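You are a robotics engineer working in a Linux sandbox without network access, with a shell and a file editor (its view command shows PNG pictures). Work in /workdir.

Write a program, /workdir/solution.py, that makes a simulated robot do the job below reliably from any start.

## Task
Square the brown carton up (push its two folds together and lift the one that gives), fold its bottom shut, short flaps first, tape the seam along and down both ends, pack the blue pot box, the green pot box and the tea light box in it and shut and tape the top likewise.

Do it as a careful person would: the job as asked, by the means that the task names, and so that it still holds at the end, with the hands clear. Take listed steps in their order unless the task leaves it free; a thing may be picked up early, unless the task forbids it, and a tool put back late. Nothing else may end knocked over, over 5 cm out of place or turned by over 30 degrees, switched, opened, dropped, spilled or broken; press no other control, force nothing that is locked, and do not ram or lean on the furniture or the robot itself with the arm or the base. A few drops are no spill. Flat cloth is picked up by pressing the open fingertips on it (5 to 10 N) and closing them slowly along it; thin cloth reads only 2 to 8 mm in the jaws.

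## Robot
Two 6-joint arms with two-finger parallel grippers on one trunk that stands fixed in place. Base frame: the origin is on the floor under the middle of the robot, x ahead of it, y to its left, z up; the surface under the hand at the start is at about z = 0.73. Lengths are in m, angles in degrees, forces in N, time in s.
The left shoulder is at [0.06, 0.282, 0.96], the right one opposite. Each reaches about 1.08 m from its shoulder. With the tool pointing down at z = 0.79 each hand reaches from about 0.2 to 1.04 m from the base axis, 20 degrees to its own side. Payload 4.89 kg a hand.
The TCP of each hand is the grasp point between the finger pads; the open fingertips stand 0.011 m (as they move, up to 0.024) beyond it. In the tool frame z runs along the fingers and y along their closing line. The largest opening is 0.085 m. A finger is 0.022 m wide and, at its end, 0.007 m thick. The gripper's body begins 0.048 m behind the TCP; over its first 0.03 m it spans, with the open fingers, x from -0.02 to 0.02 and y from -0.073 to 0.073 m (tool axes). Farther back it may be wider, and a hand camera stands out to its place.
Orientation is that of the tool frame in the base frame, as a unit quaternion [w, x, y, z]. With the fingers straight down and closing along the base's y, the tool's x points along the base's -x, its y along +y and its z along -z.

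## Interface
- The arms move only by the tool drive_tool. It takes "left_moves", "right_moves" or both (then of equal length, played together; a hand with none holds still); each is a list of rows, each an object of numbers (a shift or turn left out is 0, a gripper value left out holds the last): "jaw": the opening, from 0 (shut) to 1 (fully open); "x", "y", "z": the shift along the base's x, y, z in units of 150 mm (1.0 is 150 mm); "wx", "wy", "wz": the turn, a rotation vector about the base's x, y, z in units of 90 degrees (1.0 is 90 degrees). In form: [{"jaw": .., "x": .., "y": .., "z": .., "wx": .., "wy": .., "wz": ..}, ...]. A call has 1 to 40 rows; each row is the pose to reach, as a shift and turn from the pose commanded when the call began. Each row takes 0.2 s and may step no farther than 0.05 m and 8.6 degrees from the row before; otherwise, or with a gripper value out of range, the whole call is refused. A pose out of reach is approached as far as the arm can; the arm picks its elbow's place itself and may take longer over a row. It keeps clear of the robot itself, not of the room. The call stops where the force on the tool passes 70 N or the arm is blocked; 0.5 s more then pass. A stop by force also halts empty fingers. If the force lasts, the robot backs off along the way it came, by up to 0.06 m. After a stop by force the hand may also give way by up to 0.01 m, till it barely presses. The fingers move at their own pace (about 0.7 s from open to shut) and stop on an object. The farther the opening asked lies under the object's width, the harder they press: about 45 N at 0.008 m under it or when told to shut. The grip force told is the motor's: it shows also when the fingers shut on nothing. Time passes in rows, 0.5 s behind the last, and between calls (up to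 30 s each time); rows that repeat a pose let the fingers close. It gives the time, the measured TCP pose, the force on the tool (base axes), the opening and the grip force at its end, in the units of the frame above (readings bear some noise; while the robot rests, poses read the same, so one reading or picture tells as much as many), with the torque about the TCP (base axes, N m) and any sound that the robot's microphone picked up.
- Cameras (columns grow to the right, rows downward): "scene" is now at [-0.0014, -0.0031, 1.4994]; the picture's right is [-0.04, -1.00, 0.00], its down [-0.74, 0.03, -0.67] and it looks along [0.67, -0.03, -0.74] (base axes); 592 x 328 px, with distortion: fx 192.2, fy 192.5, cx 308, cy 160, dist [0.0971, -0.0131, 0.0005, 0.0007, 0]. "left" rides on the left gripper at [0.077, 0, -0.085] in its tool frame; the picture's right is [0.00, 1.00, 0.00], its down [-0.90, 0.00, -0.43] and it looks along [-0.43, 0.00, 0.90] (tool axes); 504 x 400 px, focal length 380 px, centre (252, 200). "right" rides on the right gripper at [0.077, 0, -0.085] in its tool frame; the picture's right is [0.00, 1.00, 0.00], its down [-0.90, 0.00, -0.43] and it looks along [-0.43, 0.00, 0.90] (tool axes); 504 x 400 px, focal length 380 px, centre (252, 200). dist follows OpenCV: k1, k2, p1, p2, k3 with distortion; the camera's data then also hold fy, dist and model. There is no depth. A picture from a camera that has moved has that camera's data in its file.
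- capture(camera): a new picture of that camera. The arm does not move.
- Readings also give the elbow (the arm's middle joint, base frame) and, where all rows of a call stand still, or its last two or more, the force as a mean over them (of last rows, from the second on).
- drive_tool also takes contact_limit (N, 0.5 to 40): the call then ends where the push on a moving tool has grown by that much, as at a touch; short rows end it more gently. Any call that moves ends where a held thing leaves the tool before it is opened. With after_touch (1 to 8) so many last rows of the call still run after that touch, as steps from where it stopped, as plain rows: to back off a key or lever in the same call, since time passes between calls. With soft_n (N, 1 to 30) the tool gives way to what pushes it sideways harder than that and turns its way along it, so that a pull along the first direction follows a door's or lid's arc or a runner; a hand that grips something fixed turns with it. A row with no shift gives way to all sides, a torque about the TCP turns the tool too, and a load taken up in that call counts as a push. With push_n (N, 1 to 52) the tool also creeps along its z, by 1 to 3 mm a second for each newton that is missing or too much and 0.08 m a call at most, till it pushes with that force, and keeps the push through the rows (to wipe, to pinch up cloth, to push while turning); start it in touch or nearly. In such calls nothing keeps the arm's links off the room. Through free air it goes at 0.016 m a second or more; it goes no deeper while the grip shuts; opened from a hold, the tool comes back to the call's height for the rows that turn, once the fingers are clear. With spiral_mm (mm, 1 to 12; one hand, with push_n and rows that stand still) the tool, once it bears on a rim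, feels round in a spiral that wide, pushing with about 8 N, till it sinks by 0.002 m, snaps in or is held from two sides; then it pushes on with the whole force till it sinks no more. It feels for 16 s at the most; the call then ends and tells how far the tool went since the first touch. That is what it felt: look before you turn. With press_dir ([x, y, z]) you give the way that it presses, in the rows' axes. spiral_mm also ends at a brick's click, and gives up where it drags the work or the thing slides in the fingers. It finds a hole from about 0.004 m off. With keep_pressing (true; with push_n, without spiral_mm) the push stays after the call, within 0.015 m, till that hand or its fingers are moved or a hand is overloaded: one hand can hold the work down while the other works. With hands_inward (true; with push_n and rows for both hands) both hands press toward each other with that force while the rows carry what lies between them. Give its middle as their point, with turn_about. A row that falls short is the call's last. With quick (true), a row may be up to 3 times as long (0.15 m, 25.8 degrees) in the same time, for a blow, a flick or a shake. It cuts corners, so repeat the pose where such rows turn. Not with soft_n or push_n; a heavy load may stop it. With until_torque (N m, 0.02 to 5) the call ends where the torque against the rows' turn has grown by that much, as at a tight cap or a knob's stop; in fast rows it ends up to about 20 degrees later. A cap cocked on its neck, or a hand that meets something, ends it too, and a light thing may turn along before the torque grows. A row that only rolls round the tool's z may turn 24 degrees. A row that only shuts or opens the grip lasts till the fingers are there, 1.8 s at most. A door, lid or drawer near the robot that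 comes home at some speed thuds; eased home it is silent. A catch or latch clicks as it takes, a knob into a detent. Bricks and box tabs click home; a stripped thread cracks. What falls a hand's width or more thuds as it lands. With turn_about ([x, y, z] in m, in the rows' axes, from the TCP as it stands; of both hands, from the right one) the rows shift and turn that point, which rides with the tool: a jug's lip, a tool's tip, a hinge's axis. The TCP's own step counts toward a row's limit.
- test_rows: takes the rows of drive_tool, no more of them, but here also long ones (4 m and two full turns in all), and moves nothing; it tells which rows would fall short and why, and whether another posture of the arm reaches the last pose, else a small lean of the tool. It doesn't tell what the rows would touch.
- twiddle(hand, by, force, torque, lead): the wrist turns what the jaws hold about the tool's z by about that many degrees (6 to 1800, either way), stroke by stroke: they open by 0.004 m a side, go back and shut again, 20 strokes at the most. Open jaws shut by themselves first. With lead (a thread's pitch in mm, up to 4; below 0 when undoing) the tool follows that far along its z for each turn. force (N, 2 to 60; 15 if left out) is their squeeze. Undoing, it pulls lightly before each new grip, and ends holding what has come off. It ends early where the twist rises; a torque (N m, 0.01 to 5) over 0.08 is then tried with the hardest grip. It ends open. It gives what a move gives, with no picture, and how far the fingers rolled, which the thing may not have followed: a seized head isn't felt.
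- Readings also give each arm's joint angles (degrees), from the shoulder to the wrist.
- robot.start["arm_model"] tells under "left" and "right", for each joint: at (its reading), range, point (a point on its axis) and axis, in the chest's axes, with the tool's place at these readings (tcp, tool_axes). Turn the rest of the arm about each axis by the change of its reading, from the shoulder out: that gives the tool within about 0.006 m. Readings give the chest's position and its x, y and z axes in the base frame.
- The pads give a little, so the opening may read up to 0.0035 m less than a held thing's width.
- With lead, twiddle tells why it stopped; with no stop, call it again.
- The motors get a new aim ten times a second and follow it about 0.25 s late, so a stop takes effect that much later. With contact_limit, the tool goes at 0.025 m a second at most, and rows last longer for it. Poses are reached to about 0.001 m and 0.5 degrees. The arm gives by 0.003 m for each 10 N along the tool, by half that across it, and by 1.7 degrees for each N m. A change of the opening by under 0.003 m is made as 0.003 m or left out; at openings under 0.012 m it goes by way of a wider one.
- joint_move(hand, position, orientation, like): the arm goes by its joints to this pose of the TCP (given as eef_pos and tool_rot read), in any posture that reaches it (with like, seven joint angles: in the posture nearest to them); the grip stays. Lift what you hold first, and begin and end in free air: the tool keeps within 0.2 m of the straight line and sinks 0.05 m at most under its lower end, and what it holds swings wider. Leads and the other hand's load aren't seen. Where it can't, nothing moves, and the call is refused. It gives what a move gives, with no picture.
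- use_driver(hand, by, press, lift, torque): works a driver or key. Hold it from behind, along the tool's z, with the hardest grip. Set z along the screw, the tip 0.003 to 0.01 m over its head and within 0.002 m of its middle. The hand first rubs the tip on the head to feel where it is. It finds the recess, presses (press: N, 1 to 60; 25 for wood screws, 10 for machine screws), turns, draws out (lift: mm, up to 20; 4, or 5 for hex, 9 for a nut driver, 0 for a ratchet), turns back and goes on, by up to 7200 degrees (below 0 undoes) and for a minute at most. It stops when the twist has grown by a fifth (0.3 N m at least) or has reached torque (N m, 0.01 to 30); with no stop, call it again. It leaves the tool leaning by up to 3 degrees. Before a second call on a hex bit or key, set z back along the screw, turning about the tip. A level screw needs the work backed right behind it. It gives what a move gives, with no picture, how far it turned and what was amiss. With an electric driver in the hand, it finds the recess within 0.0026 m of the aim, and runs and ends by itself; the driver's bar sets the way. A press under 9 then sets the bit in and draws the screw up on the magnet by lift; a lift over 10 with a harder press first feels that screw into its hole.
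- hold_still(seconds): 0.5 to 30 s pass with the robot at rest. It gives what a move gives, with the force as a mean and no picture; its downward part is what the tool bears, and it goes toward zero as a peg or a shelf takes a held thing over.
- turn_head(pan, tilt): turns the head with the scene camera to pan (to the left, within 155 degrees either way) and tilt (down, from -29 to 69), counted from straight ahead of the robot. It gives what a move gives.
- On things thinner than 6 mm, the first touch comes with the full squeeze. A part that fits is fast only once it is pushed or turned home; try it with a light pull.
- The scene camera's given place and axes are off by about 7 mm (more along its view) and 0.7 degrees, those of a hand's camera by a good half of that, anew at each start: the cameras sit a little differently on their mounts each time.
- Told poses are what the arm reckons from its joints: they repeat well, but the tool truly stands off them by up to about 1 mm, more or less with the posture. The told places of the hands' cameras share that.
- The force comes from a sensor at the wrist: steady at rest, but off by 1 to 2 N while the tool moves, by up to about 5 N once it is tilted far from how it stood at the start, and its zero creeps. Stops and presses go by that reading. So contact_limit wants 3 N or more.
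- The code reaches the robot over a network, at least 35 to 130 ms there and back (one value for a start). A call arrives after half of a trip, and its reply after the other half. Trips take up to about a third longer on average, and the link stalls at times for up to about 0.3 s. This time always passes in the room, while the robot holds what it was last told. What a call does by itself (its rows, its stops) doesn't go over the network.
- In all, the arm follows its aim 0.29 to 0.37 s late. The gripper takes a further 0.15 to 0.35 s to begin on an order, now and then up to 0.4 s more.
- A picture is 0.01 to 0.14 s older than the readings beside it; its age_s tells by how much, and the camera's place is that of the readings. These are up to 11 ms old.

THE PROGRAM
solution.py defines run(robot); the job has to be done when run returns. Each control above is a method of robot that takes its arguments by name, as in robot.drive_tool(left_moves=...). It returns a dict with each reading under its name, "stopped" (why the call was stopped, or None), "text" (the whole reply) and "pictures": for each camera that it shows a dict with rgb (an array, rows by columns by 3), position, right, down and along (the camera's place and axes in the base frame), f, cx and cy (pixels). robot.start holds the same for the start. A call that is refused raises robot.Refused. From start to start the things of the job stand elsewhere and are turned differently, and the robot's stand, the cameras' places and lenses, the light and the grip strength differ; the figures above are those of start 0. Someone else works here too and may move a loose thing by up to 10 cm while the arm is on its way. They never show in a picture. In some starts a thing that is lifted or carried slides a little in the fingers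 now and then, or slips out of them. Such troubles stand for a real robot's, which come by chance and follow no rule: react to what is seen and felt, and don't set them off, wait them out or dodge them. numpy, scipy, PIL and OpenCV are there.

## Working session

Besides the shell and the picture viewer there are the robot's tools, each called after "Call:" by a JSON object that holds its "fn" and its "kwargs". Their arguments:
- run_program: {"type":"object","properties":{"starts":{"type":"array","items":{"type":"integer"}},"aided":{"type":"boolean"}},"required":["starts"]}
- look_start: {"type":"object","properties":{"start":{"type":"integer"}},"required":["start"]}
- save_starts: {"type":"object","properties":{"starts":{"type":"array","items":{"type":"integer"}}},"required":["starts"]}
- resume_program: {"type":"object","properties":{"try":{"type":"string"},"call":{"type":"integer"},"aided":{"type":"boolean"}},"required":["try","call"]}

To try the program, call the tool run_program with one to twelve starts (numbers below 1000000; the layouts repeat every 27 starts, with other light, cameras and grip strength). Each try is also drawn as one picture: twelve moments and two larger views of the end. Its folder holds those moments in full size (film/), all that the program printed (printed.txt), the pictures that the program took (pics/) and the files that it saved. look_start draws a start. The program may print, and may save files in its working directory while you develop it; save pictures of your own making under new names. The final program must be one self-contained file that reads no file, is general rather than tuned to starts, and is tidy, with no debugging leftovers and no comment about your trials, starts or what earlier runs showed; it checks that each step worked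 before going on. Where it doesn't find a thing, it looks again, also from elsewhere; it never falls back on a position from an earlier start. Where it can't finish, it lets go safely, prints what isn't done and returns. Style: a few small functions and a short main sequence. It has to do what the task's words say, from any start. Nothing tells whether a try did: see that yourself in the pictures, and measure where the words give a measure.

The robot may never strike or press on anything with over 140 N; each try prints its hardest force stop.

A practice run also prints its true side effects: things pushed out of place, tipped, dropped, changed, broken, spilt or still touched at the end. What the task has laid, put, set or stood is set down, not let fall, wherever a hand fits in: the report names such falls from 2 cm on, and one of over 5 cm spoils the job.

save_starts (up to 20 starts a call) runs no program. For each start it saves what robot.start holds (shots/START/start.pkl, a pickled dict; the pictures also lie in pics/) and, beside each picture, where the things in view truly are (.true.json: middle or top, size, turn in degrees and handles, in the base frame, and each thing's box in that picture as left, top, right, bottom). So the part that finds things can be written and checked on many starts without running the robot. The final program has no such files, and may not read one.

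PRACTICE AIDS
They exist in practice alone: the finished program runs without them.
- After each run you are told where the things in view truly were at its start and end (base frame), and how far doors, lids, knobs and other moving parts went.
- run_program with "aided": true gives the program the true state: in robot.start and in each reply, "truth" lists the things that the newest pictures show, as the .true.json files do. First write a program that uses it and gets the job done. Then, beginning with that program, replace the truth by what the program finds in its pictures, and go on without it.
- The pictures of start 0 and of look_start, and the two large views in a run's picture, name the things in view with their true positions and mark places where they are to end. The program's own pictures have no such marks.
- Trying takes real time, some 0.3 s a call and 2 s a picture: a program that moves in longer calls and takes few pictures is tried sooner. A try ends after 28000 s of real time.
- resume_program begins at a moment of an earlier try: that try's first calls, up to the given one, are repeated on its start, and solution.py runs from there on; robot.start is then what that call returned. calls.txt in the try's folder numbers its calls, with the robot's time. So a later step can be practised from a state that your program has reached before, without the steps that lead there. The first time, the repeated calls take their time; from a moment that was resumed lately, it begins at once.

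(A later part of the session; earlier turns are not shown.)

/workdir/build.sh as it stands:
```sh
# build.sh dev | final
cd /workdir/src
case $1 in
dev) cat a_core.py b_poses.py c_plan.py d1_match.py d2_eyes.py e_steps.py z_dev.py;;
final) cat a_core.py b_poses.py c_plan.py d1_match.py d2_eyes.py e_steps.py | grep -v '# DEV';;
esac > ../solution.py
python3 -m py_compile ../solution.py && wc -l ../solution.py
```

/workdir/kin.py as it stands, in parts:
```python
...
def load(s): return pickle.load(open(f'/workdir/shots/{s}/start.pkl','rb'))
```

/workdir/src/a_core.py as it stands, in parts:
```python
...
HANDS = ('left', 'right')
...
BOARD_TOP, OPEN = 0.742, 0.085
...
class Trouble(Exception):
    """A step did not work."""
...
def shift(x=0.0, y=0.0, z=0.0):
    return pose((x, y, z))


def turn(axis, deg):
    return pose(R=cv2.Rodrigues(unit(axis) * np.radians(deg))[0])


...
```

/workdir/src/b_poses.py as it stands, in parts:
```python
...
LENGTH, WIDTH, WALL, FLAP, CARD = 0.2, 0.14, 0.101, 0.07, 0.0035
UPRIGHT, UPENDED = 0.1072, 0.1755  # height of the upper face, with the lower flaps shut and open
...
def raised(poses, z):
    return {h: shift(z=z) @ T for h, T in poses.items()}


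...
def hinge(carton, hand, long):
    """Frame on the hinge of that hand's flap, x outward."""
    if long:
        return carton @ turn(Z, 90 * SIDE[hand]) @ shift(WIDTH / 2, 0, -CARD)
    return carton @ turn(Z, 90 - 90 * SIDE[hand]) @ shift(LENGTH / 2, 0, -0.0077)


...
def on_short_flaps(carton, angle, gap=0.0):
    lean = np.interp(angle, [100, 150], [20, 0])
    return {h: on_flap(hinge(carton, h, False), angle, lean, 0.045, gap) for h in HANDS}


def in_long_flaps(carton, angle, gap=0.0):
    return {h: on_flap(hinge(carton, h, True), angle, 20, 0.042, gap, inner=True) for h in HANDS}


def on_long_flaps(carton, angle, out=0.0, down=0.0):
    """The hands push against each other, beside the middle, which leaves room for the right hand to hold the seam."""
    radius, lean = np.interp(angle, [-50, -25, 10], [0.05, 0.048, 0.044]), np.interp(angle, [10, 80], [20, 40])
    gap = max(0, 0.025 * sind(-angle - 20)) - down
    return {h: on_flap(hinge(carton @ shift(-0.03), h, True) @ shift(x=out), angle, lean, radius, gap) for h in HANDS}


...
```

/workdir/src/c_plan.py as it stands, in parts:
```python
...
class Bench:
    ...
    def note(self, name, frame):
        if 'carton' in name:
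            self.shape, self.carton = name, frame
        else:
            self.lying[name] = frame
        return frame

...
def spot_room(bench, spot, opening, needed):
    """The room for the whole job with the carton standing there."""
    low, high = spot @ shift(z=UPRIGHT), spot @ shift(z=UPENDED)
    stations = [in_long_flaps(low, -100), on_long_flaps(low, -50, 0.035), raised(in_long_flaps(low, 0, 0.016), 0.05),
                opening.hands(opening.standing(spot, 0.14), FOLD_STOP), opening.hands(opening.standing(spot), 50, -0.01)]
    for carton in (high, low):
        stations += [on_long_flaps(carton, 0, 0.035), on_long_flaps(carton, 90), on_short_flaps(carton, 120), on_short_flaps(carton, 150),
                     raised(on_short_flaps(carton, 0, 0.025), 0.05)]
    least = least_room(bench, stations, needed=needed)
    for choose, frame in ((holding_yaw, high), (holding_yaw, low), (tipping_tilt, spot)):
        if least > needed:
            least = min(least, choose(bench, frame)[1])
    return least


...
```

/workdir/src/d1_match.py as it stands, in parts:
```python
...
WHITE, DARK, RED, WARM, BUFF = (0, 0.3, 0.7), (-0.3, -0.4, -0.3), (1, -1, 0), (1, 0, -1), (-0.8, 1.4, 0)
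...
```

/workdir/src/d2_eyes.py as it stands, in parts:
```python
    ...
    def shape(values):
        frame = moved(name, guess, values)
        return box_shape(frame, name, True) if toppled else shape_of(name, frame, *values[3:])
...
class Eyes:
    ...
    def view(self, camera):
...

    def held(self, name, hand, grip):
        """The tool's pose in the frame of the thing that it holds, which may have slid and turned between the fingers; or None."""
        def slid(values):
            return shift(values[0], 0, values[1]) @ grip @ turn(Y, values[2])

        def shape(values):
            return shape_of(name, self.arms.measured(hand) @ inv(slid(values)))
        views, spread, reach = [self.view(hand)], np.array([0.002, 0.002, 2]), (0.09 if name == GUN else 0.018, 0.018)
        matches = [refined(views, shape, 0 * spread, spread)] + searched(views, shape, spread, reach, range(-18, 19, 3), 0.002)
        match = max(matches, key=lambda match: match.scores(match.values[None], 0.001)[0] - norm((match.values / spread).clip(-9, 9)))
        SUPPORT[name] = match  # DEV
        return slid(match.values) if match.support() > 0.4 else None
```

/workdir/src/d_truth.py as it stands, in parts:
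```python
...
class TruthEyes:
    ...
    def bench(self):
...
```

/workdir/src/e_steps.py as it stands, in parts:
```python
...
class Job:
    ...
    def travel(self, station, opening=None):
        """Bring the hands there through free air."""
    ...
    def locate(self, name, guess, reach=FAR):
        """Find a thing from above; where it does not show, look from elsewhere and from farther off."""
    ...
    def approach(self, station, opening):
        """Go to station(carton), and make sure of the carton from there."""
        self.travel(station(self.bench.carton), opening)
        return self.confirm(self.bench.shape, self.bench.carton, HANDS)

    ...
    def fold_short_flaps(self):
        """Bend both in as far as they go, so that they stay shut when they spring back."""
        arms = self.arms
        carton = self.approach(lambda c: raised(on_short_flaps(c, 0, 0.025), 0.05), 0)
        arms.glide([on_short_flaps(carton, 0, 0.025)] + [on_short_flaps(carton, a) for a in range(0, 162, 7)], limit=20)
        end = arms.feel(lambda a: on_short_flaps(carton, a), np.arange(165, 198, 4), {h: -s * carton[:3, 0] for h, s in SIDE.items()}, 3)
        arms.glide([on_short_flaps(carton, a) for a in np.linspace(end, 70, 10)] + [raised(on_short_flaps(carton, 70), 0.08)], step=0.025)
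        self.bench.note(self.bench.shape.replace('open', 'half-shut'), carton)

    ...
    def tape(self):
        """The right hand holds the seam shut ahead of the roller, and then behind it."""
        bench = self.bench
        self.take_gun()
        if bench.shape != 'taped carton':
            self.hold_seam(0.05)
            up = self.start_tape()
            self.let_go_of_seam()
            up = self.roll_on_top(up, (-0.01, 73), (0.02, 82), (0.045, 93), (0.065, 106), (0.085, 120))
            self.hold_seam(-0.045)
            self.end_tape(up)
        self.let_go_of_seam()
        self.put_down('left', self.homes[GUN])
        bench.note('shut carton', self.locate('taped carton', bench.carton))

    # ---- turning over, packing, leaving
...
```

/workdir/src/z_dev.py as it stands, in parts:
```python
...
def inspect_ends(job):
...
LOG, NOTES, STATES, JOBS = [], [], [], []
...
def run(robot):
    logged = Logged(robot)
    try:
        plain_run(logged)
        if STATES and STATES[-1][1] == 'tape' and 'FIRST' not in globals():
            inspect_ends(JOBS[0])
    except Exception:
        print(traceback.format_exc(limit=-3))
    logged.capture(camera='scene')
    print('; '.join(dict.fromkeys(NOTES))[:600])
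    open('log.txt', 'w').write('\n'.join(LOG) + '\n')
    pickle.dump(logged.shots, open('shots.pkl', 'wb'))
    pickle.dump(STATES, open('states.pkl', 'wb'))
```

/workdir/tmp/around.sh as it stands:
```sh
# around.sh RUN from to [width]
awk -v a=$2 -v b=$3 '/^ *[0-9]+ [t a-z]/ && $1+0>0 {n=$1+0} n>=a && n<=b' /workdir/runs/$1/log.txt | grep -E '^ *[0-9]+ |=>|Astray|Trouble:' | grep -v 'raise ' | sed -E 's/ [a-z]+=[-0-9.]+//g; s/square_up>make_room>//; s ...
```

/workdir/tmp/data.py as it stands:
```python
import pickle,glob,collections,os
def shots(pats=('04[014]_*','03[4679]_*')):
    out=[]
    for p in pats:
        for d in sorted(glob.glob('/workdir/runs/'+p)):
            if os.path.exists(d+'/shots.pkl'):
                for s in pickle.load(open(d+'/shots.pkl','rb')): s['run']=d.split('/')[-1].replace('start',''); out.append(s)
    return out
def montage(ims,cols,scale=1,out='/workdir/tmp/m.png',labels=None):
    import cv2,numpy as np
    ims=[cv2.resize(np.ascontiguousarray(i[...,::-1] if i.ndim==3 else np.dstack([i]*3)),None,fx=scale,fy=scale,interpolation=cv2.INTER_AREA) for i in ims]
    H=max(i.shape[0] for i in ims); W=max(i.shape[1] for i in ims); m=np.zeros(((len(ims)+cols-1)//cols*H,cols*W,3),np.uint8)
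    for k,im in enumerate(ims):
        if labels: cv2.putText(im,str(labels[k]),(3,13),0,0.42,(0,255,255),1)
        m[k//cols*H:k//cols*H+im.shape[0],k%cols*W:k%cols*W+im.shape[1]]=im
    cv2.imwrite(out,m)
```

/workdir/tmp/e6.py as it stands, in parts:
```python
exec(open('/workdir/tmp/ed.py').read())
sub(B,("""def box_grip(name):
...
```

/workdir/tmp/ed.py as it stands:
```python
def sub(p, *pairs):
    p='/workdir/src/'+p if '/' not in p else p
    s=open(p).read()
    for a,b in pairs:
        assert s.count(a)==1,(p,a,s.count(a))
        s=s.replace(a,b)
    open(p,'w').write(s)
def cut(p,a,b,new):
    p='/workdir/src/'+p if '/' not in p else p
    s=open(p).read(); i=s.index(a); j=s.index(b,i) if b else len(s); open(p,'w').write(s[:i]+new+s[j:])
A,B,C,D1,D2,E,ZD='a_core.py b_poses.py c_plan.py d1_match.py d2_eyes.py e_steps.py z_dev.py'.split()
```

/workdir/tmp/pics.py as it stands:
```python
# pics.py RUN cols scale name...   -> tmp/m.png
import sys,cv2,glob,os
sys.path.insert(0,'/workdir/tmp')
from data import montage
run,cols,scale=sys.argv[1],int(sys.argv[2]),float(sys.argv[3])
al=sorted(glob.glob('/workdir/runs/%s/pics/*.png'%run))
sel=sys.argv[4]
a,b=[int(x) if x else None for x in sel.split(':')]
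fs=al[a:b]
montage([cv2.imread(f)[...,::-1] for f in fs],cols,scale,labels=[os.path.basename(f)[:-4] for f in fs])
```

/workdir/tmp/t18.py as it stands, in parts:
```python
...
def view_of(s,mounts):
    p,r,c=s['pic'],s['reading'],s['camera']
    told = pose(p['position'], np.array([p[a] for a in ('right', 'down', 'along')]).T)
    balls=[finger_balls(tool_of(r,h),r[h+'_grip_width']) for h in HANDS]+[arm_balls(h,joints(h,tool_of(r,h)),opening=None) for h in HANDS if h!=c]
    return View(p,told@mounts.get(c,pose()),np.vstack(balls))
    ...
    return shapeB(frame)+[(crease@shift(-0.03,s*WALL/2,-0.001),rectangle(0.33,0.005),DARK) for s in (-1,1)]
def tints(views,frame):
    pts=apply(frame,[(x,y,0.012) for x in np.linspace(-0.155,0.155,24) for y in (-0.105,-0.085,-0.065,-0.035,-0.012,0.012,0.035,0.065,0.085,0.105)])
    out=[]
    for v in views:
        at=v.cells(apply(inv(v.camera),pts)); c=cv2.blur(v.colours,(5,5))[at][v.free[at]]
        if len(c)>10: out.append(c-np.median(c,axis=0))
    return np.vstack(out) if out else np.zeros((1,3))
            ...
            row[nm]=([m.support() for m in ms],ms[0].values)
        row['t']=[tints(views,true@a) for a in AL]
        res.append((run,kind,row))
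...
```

```bash
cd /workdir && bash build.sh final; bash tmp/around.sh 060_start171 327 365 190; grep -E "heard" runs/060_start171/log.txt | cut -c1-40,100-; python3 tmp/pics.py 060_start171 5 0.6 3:
```

```text
1538 ../solution.py
328 t808 tape>start_tape>travel x1 L p[ 0.414 -0.049  1.001] F[1.4 1.9 1.9] w0.0220 g41  
329 tape>start_tape>grip>held left 
   => held tape gun sup 0.47 [-75.244 -12.769   9.174] [  4.139   0.    -12.563]
330 t812 tape>start_tape>check_gun x2 L p[ 0.414 -0.05   1.03 ] F[ 2.2  2.3 -3.3] w0.0220 g41  
331 t821 tape>start_tape>check_gun>put_down>travel x33 L p[0.792 0.387 0.917] F[ 1.3  1.6 -0.7] w0.0220 g40  
332 t823 tape>start_tape>check_gun>put_down>travel x4 L p[0.816 0.411 0.86 ] F[ 2.7  0.4 -0.5] w0.0220 g41  
333 tape>start_tape>check_gun>put_down>grip>held left 
   => held tape gun sup 0.48 [ 2.179  2.692 12.439] [-0.001  0.    -1.418]
334 t829 tape>start_tape>check_gun>put_down x6 L p[0.816 0.412 0.791] F[3.4 1.4 1. ] w0.0220 g41  
335 t831 tape>start_tape>check_gun>put_down>feel x3 L p[0.816 0.412 0.791] F[3.  1.6 0.8] w0.0220 g41  
336 t832 tape>start_tape>check_gun>put_down>feel x3 L p[0.816 0.412 0.783] F[2.6 1.6 1.4] w0.0220 g40  
337 t834 tape>start_tape>check_gun>put_down>feel x3 L p[0.815 0.412 0.781] F[3.6 1.4 1.4] w0.0220 g40  
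338 t835 tape>start_tape>check_gun>put_down>feel x3 L p[0.816 0.411 0.779] F[2.7 2.2 1.2] w0.0220 g41  
339 t836 tape>start_tape>check_gun>put_down>feel x3 L p[0.816 0.411 0.777] F[3.  2.  1.5] w0.0220 g40  
340 t838 tape>start_tape>check_gun>put_down>feel x3 L p[0.816 0.412 0.775] F[3.4 1.4 1.1] w0.0220 g40  
341 t839 tape>start_tape>check_gun>put_down>feel x3 L p[0.815 0.412 0.773] F[3.1 1.3 1.5] w0.0220 g41  
342 t840 tape>start_tape>check_gun>put_down>feel x3 L p[0.816 0.412 0.771] F[2.8 1.6 0.7] w0.0220 g40  
343 t842 tape>start_tape>check_gun>put_down>feel x3 L p[0.816 0.412 0.769] F[2.3 1.5 1.7] w0.0220 g41  
344 t843 tape>start_tape>check_gun>put_down>feel x3 L p[0.816 0.411 0.769] F[4.1 1.4 5.1] w0.0220 g40  
345 t846 tape>start_tape>check_gun>put_down x5 L p[0.816 0.412 0.766] F[3.3 1.5 1.4] w0.0504 g0  
346 t848 tape>start_tape>check_gun>put_down x3 L p[0.816 0.411 0.797] F[3.6 1.5 0.9] w0.0504 g0  
347 t849 tape>start_tape>check_gun>put_down x3 L p[0.816 0.412 0.859] F[3.3 1.5 1.1] w0.0504 g0  
348 tape>start_tape>check_gun>put_down>find left 
   => tape gun NOT FOUND
349 t853 tape>start_tape>check_gun>put_down>locate>travel x3 L p[0.849 0.398 0.952] F[1.6 0.7 0.7] w0.0852 g0  
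350 tape>start_tape>check_gun>put_down>locate>find left 
   => tape gun sup 0.75 moved [69.4 -0.1 0.0 mm 0.5 deg] error [-1.1 1.1 0.0 mm 0.4 deg]  
<run_path>.Astray: the tape gun is not where it should be
351 t858 locate>travel x1 L p[0.849 0.398 0.952] F[ 2.2  0.8 -0.1] w0.0852 g0  
352 locate>find left 
   => tape gun sup 0.75 moved [69.8 -0.3 0.0 mm 0.4 deg] error [-0.7 0.9 0.0 mm 0.3 deg]  
353 t863 tape>take_gun>take>travel x4 L p[0.823 0.401 0.837] F[3.  1.2 1.5] w0.0464 g0  
354 tape>take_gun>take>confirm>find left 
   => tape gun sup 0.66 moved [-0.4 0.3 0.0 mm -0.2 deg] error [-1.0 1.2 0.0 mm 0.1 deg]  
355 t869 tape>take_gun>take x6 L p[0.861 0.359 0.774] F[3.2 1.1 1.2] w0.0464 g0  
356 t872 tape>take_gun>take>pinch>set_fingers x6 L p[0.861 0.359 0.774] F[3.6 1.2 1.6] w0.0220 g41  
357 t874 tape>take_gun>take x6 L p[0.861 0.358 0.86 ] F[ 3.3  1.5 -3.3] w0.0220 g41  
358 tape>take_gun>take>grip>held left 
   => held tape gun sup 0.62 [-2.501  9.503  9.612] [-0.61   0.     0.798]
359 t885 tape>start_tape>travel x26 L p[0.434 0.029 1.107] F[ 1.5  2.2 -3.4] w0.0220 g41  
360 t887 tape>start_tape>travel x4 L p[ 0.406 -0.044  1.002] F[ 1.7  2.4 -3.4] w0.0220 g41  
361 tape>start_tape>grip>held left 
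   => held tape gun sup 0.60 [ 0.076 -1.839 -0.304] [-0.604  0.     3.395]
362 t891 tape>start_tape>feel x4 L p[ 0.417 -0.034  0.987] F[ 1.4  2.2 -3.4] w0.0220 g41  
363 t893 tape>start_tape>feel x3 L p[ 0.426 -0.024  0.988] F[ 1.1  2.2 -3.5] w0.0220 g41  
364 t894 tape>start_tape>feel x3 L p[ 0.428 -0.022  0.987] F[ 1.   1.3 -3.3] w0.0220 g41  
365 t896 tape>start_tape>feel x3 L p[ 0.429 -0.02   0.987] F[-0.3 -0.1 -3. ] w0.0220 g41  
366 t897 tape>start_tape>feel x3 L p[ 0.p
369 t902 tape>start_tape>roll x10 L p[ 0ip, rip
376 t913 tape>start_tape>roll_on_top>rolrd: rip
377 t914 tape>start_tape>roll_on_top>rolrd: rip
379 t919 tape>roll_on_top>roll x7 L p[0.
380 t921 tape>roll_on_top>roll x9 L p[0.
381 t924 tape>roll_on_top>roll x10 L p[0
382 t927 tape>roll_on_top>roll x10 L p[0
383 t930 tape>roll_on_top>roll x10 L p[0
390 t943 tape>end_tape>roll x17 L p[0.75
397 t953 tape>end_tape>feel x3 L p[0.753
399 t956 tape>end_tape>roll x6 L p[0.753
402 t960 tape>end_tape>roll x3 L p[0.73 
```

View /workdir/tmp/m.png

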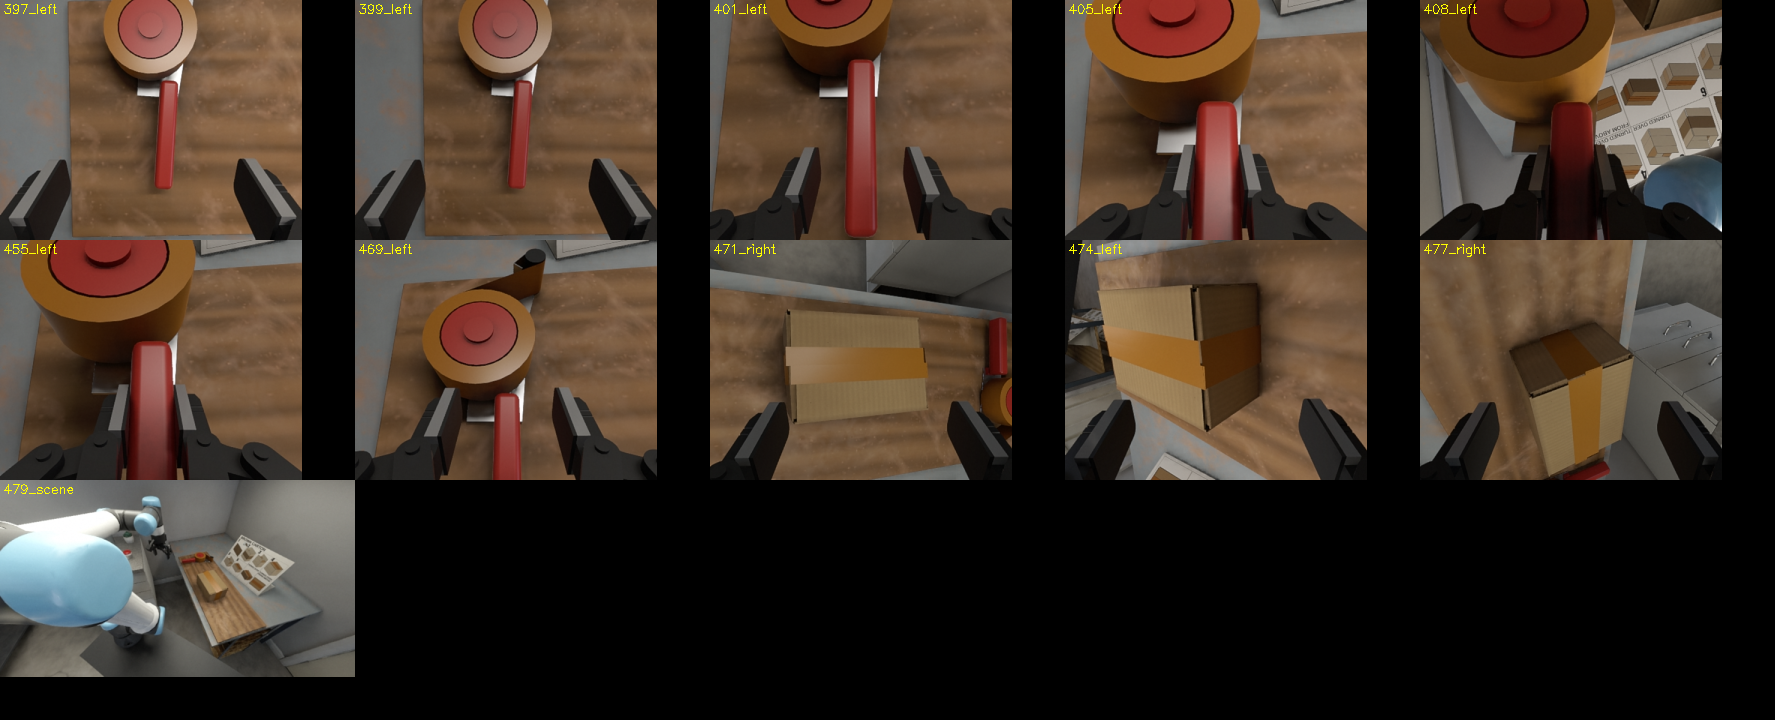

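```bash
cd /workdir && cat > tmp/ends.py <<'EOF'
# ends.py BATCH k : last k pictures + last film frame (zoomed) of each run
import sys,cv2,glob,os
sys.path.insert(0,'/workdir/tmp')
from data import montage
ims=[];lab=[]
for d in sorted(glob.glob('/workdir/runs/%s_start*'%sys.argv[1])):
    if open(d+'/printed.txt').read().strip(): continue
    for f in sorted(glob.glob(d+'/pics/*.png'))[-int(sys.argv[2]):]:
        ims.append(cv2.imread(f)[...,::-1]); lab.append(d[-3:]+' '+os.path.basename(f)[:-4])
    im=cv2.imread(sorted(glob.glob(d+'/film/*.png'))[-1])[...,::-1]; h,w=im.shape[:2]
    ims.append(cv2.resize(im[int(h*.15):int(h*.75),int(w*.38):int(w*.8)],(504,400))); lab.append(d[-3:]+' end')
montage(ims,6,0.55,labels=lab)
EOF
python3 tmp/ends.py 058 1
```

```text
(no output)
```

View /workdir/tmp/m.png

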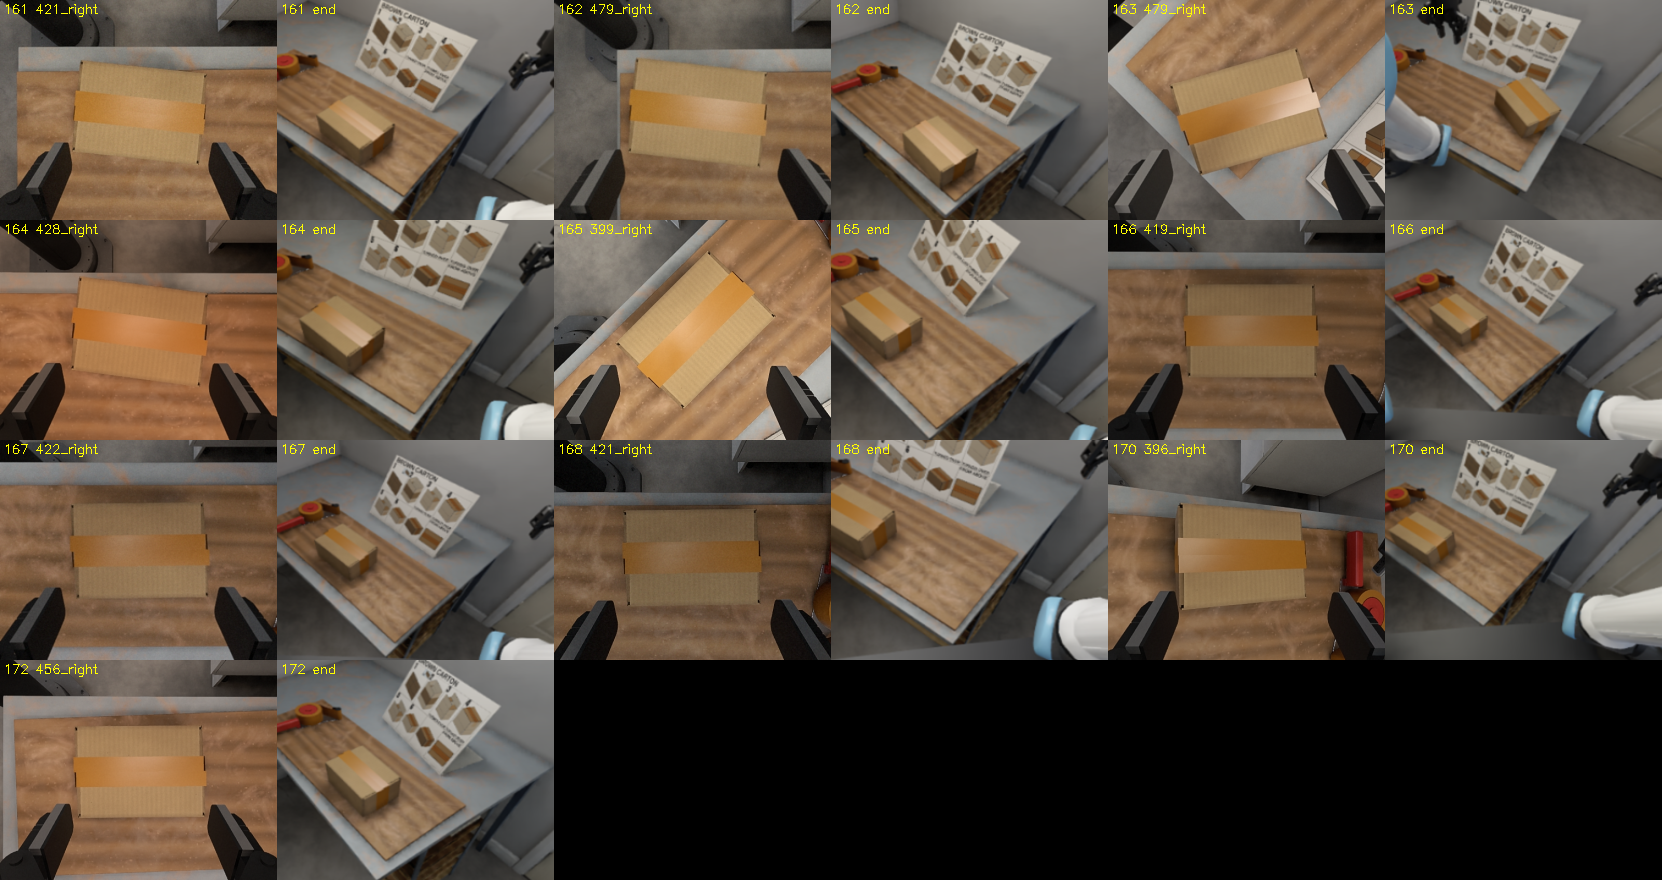

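```bash
cd /workdir && cat > tmp/t23.py <<'EOF'
__name__='x'
exec(open('/workdir/tmp/t18.py').read())
out={}; ims=[]; lab=[]
def val(view,c,h,depth):
    wall=hinge(c,h,False)@shift(CARD,0,0.0077-depth)@turn(Y,90)
    return [tints([view],wall,(0.022,0.12),t).mean() for t in (RED,WARM)]
for d in sorted(glob.glob('/workdir/runs/0*_start*')):
    if int(d.split('/')[-1][:3]) not in (45,47,48,53,56,57) or not os.path.exists(d+'/states.pkl'): continue
    sh=pickle.load(open(d+'/shots.pkl','rb')); st=pickle.load(open(d+'/states.pkl','rb')); mounts=pickle.loads(st[-1][3])[1]
    for s in sh:
        if s['tag'].startswith('fold_short_flaps>approach') and s.get('guess') is not None:
            c=s['guess']; v=view_of(s,mounts); top=c[2,3]<0.88
            out.setdefault('bare upper',[]).append(val(v,c,s['camera'],0.022))
            if top: out.setdefault('taped lower',[]).append(val(v,c,s['camera'],UPRIGHT-0.022))
    if st[-1][1]=='tape':
        c=pickle.loads(st[-1][3])[0]['bench']['carton']
        for s,h in zip([s for s in sh if 'inspect_ends' in s['tag'] or (s['tag']=='' and s['camera']!='scene')],HANDS):
            x=val(view_of(s,mounts),c,h,0.022); out.setdefault('taped upper',[]).append(x); ims.append((x[1],s['pic']['rgb'],d[-3:]+' %s %.2f %.2f'%(h,*x)))
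for k,v in out.items(): v=np.array(v); print(k,len(v),'RED',np.percentile(v[:,0],[0,2,10,50,90,98,100]),'WARM',np.percentile(v[:,1],[0,2,10,50,90,98,100]))
ims.sort(key=lambda x:x[0]); montage([i[1] for i in ims[:12]],6,0.55,labels=[i[2] for i in ims[:12]])
EOF
export OMP_NUM_THREADS=1 OPENBLAS_NUM_THREADS=1; time python3 tmp/t23.py
```

```text
Traceback (most recent call last):
  File "/workdir/tmp/t23.py", line 13, in <module>
    out.setdefault('bare upper',[]).append(val(v,c,s['camera'],0.022))
                                           ~~~^^^^^^^^^^^^^^^^^^^^^^^
  File "/workdir/tmp/t23.py", line 6, in val
    return [tints([view],wall,(0.022,0.12),t).mean() for t in (RED,WARM)]
            ~~~~~^^^^^^^^^^^^^^^^^^^^^^^^^^^^
TypeError: tints() takes 2 positional arguments but 4 were given

real	0m1.251s
user	0m0.501s
sys	0m0.111s
```

View /workdir/tmp/m.png

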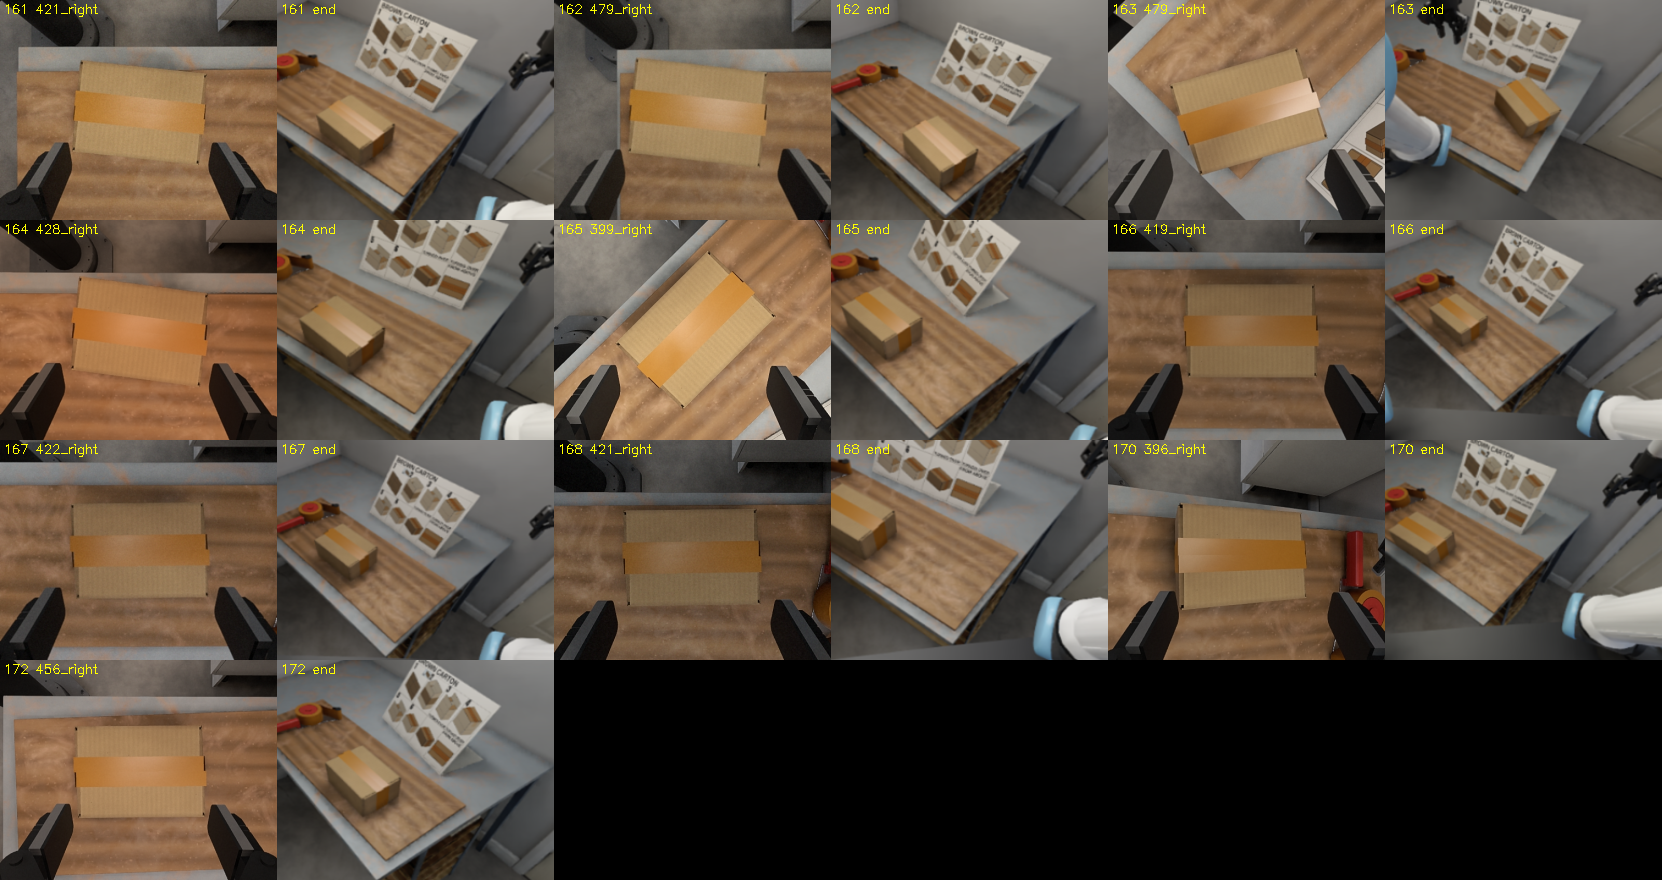

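```bash
cd /workdir && sed -i 's/def tints(views,frame)/def tints0(views,frame)/; s/\[tints(views,true@a)/[tints0(views,true@a)/' tmp/t18.py; export OMP_NUM_THREADS=1 OPENBLAS_NUM_THREADS=1; time python3 tmp/t23.py
```

```text
bare upper 210 RED [-0.004 -0.003 -0.001 -0.     0.001  0.002  0.023] WARM [-0.009 -0.007 -0.004 -0.001  0.001  0.003  0.079]
taped lower 98 RED [0.021 0.045 0.051 0.059 0.068 0.073 0.076] WARM [0.038 0.099 0.116 0.164 0.208 0.224 0.228]
taped upper 76 RED [0.046 0.05  0.055 0.068 0.075 0.076 0.077] WARM [0.174 0.182 0.197 0.227 0.251 0.269 0.276]
real	0m17.003s
user	0m11.949s
sys	0m2.163s
```

View /workdir/tmp/m.png

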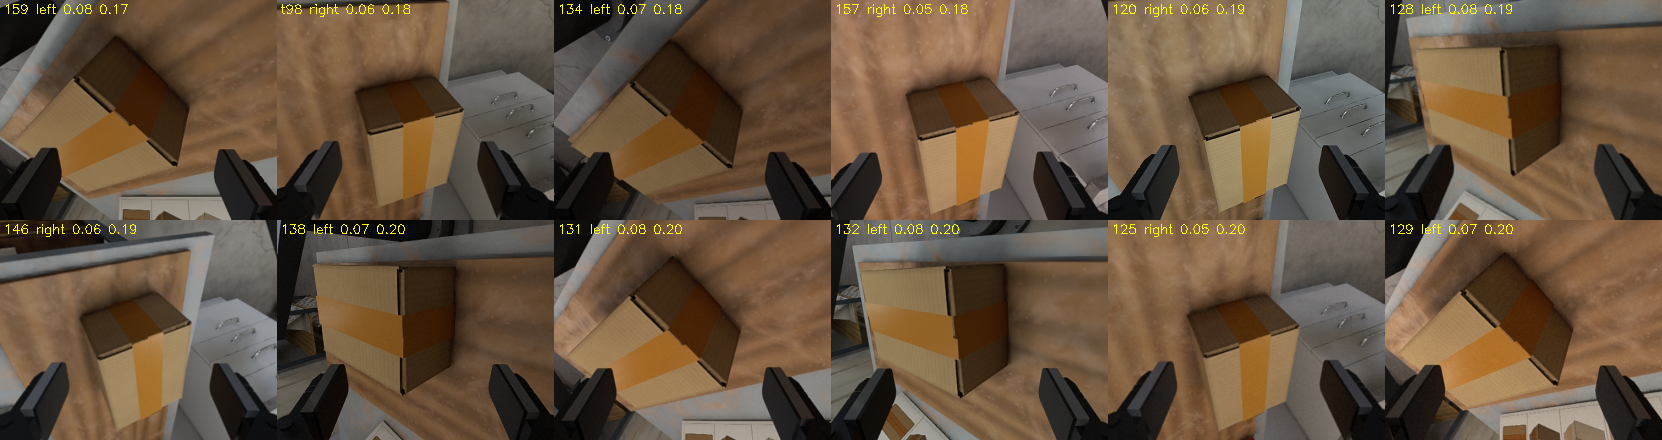

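```bash
cd /workdir && cat > /tmp/e3.py <<'EOF'
exec(open('/workdir/tmp/ed.py').read())
sub(B,("def in_long_flaps(","""def over_the_ends(carton):
    return raised(on_short_flaps(carton, 0, 0.025), 0.05)


def in_long_flaps("""))
sub(C,("""        stations += [on_long_flaps(carton, 0, 0.035), on_long_flaps(carton, 90), on_short_flaps(carton, 120), on_short_flaps(carton, 150),
                     raised(on_short_flaps(carton, 0, 0.025), 0.05)]
""","""        stations += [on_long_flaps(carton, 0, 0.035), on_long_flaps(carton, 90), on_short_flaps(carton, 120), on_short_flaps(carton, 150),
                     over_the_ends(carton)]
"""))
sub(D2,("    def held(self",'''    def taped_end(self, carton, hand):
        """Whether that hand's camera shows the tape going down the middle of its end wall."""
        wall = hinge(carton, hand, False) @ shift(CARD, 0, -0.015) @ turn(Y, 90)
        return tints([self.view(hand)], wall, (0.022, 0.12), WARM).mean() > 0.02

    def held(self'''))
sub(E,("self.approach(lambda c: raised(on_short_flaps(c, 0, 0.025), 0.05), 0)","self.approach(over_the_ends, 0)"),
("""        bench.note('shut carton', self.locate('taped carton', bench.carton))
""","""        carton = bench.note('shut carton', self.locate('taped carton', bench.carton))
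        self.travel(over_the_ends(carton), OPEN)
        if not all(self.eyes.taped_end(carton, hand) for hand in HANDS):
            raise Trouble('the tape does not go down both ends')
"""))
sub(ZD,("""        if STATES and STATES[-1][1] == 'tape' and 'FIRST' not in globals():
            inspect_ends(JOBS[0])
""",""))
EOF
python3 /tmp/e3.py; cat tmp/dryall.sh; grep -n "class.*Eyes" -A 30 tmp/dry*.py | head -60
```

```text
cd /workdir; export OMP_NUM_THREADS=1 OPENBLAS_NUM_THREADS=1
(python3 tmp/dry.py $1 0 1 2 3 4 5 6 7 8 9 10 11 12 13 > tmp/o1.txt 2>&1 &  python3 tmp/dry.py $1 14 15 16 17 18 19 20 21 22 23 24 25 26 > tmp/o2.txt 2>&1; wait); cat tmp/o1.txt tmp/o2.txt | grep -v "put_down>travel.*load block"
29:class Eyes:
30-    def __init__(s,robot,arms): s.r=robot
31-    def glance(s): b=world(s.r.n); return Bench(b.board,b.leaflet)
32-    def survey(s,bench): vars(bench).update(vars(world(s.r.n))); return []
33-    def find(s,shape,guess,hands,reach,bench): s.r.pics+=len(hands); return guess
34-    def held(s,name,hand,grip): s.r.pics+=1; return grip
35-MOVE=np.eye(4)
36-def world(n):
37-    b=bench_of(n); M=pose(b.board[:3,3])@MOVE@pose(-b.board[:3,3])
38-    b.board,b.leaflet,b.carton=M@b.board,M@b.leaflet,M@b.carton@turn(Z,90-90*GIVES); b.lying={k:M@T for k,T in b.lying.items()}; return b
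39-load.facing=lambda frame,d: frame if frame[:3,0]@d>0 else frame@turn(Z,180)
40-zs=open('/workdir/src/z_dev.py').read(); exec(zs[zs.index('def inspect_ends'):zs.index('def carton_state')],load.__dict__); Fake.capture=lambda s,camera:None
41-load.Eyes=Eyes; GIVES=1
42-def feel(s,station,values,along,newtons,**o):
43-    k=int(len(values)*0.55); s.glide([station(values[0])]*3)
44-    for v in values[1:k+1]: s.glide([station(v)]*3)
45-    return values[k]
46-load.Arms.feel=feel
47-def rot(s,up,*places):
48-    for a,p in places: s.roll((a,0.009,p))
49-    return 0.0105
50-load.Job.roll_on_top=rot
51-init=load.Job.__init__
52-def init2(s,robot): init(s,robot); robot.job=s
53-load.Job.__init__=init2
54-cg=load.choose_grip
55-def cg2(bench,name,places,leans,lift,over):
56-    o,r=cg(bench,name,places,leans,lift,over); lean=np.degrees(np.arccos(min(1,-o[1][2,2])))
57-    if r<0.012 or lean>1: print('      grip',name,len(leans),o[0],'lean %.0f room %.3f'%(lean,r))
58-    return o,r
59-load.choose_grip=cg2
```

```bash
cd /workdir && sed -i 's/^    def held(s,name,hand,grip): s.r.pics+=1; return grip/&\n    def taped_end(s,c,h): s.r.pics+=1; return True/' tmp/dry.py && bash build.sh final && python3 - <<'EOF'
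import ast,re,collections
src=open('/workdir/solution.py').read(); t=ast.parse(src)
names=[n.name for n in ast.walk(t) if isinstance(n,(ast.FunctionDef,ast.ClassDef))]
for n in t.body:
    if isinstance(n,ast.Assign):
        names+=[x.id for tg in n.targets for x in ast.walk(tg) if isinstance(x,ast.Name)]
print('used once:',[n for n in names if len(re.findall(r'\b%s\b'%n,src))<2])
print('dups:',[n for n,c in collections.Counter(n.name for n in t.body if isinstance(n,(ast.FunctionDef,ast.ClassDef))).items() if c>1])
for f in ast.walk(t):
    if isinstance(f,ast.FunctionDef):
        loads={x.id for x in ast.walk(f) if isinstance(x,ast.Name) and isinstance(x.ctx,ast.Load)}
        st={x.id for x in ast.walk(f) if isinstance(x,ast.Name) and isinstance(x.ctx,ast.Store)}|{a.arg for a in f.args.args}
        u=st-loads-{'_','self'}
        if u: print(f.name,u)
print(max(map(len,src.splitlines())))
print('\n'.join(l.strip() for l in src.splitlines() if '#' in l and '-----' not in l))
EOF
bash tmp/dryall.sh | grep -v load-knuckle | cut -c1-170
```

```text
1550 ../solution.py
used once: ['run']
dups: []
148
JOINT_RANGE = np.array([[-170, 170], [-38, 112], [2, 159], [-66, 273], [-170, 170], [-175, 175]])  # without folding onto itself
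self.held = {}  # hand: name of what it holds, and the tool's pose in that thing's frame
# A carton frame has its origin in the middle of the upper face, x along the seam towards the left hand's end, z up.
UPRIGHT, UPENDED = 0.1072, 0.1755  # height of the upper face, with the lower flaps shut and open
FLOOR = 0.004                      # height of the floor inside, between the short flaps
FOLD_STOP = 135                    # how far the folds of the flat carton open
GUN_AXIS = 0.029                   # the gun's frame lies on the board, x from handle to roller
DOWN_THE_END = 0.045               # the tape goes about half way down the end walls
self.lower = dict.fromkeys(HANDS, 0.0)  # how much lower each hand goes to just touch the board
GUN_GRIP = gun_grip(43)  # the hand leans back so far that the handle nearly lies on the palm
# The furniture around the board, as foot and size in its frame: the table, the counter, what stands on that, and two walls.
PLINTH = shift(-0.14), (0.6, 0.6, 0.8)  # the robot's own
self.carton = self.shape = None  # the carton's frame, and its name in the state that it is in
self.lying = {}                  # name: frame, of the gun and the boxes unless they are in a hand
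self.loads = {}                  # busy hand: what it carries, as balls in its tool frame
# A shape is a list of convex outlines: frame, corners in that frame, and the tint by which the inside stands out, if any.
PICTURE = CAMERA @ turn(Z, 90)  # a hand camera's right, down and along in the tool frame
NEAR, FAR = 0.03, 0.11          # how far around its last place a thing is sought
ANY_WAY = {'flat carton': 180, GUN: 180, TEA: 90, GREEN: 45, BLUE: 45}  # the turn to either side that covers all ways to lie
self.mounts = {}    # hand: where its camera really sits, in the frame that it is told to have
self.blueness = {}  # name: of the two pot boxes, as first entered
HOLDING_DOWN = np.zeros((0, 4))  # the load of a hand that is busy but carries nothing
self.spot = self.opening = self.yaw = None  # where to work, how to open the carton, how to hold its seam
self.homes = {}                             # name: where a thing was taken from, until it is put down
self.rechecked = None                       # the thing that was just found in its place after all
self.seam_held = None                       # where along the seam the right hand holds the flaps down
self.clamped = False                        # whether the carton hangs between the two hands
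# ---- getting about and looking
# ---- taking and putting down
# ---- squaring up
# ---- flaps
# ---- tape
# ---- turning over, packing, leaving
      grip tea light box 5 right lean 25 room 0.015
start 0 calls 385 pics 63 sim 761 s cpu 20 
start 1 calls 383 pics 63 sim 750 s cpu 24 
start 2 calls 336 pics 54 sim 668 s cpu 17 
start 3 calls 315 pics 50 sim 624 s cpu 14 
      grip tea light box 5 right lean 25 room 0.025
start 4 calls 333 pics 54 sim 662 s cpu 14 
start 5 calls 314 pics 50 sim 622 s cpu 11 
start 6 calls 336 pics 54 sim 670 s cpu 26 
start 7 calls 315 pics 50 sim 622 s cpu 20 
start 8 calls 315 pics 50 sim 628 s cpu 11 
start 9 calls 355 pics 58 sim 693 s cpu 16 
start 10 calls 354 pics 58 sim 694 s cpu 20 
start 11 calls 373 pics 62 sim 738 s cpu 22 
start 12 calls 355 pics 58 sim 700 s cpu 19 
start 13 calls 315 pics 50 sim 624 s cpu 12 
start 14 calls 315 pics 50 sim 625 s cpu 12 
start 15 calls 315 pics 50 sim 626 s cpu 12 
start 16 calls 335 pics 54 sim 663 s cpu 17 
start 17 calls 335 pics 54 sim 659 s cpu 26 
start 18 calls 317 pics 50 sim 628 s cpu 14 
start 19 calls 357 pics 58 sim 703 s cpu 14 
      route ['persist', 'tape', 'start_tape'] 4.3 s 5 168 138 top 1.23 elbow 99
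start 20 calls 338 pics 54 sim 673 s cpu 19 
start 21 calls 355 pics 58 sim 690 s cpu 22 
      route ['persist', 'tape', 'start_tape'] 4.3 s 6 182 121 top 1.07 elbow 84
start 22 calls 335 pics 54 sim 657 s cpu 24 
start 23 calls 335 pics 54 sim 660 s cpu 15 
start 24 calls 316 pics 50 sim 632 s cpu 13 
start 25 calls 322 pics 51 sim 639 s cpu 14 
start 26 calls 336 pics 54 sim 673 s cpu 18 
```

```bash
cd /workdir && bash build.sh final && cp solution.py old/solution_061.py && rm -rf old/src_061 && cp -r src old/src_061
```

```text
1550 ../solution.py
```

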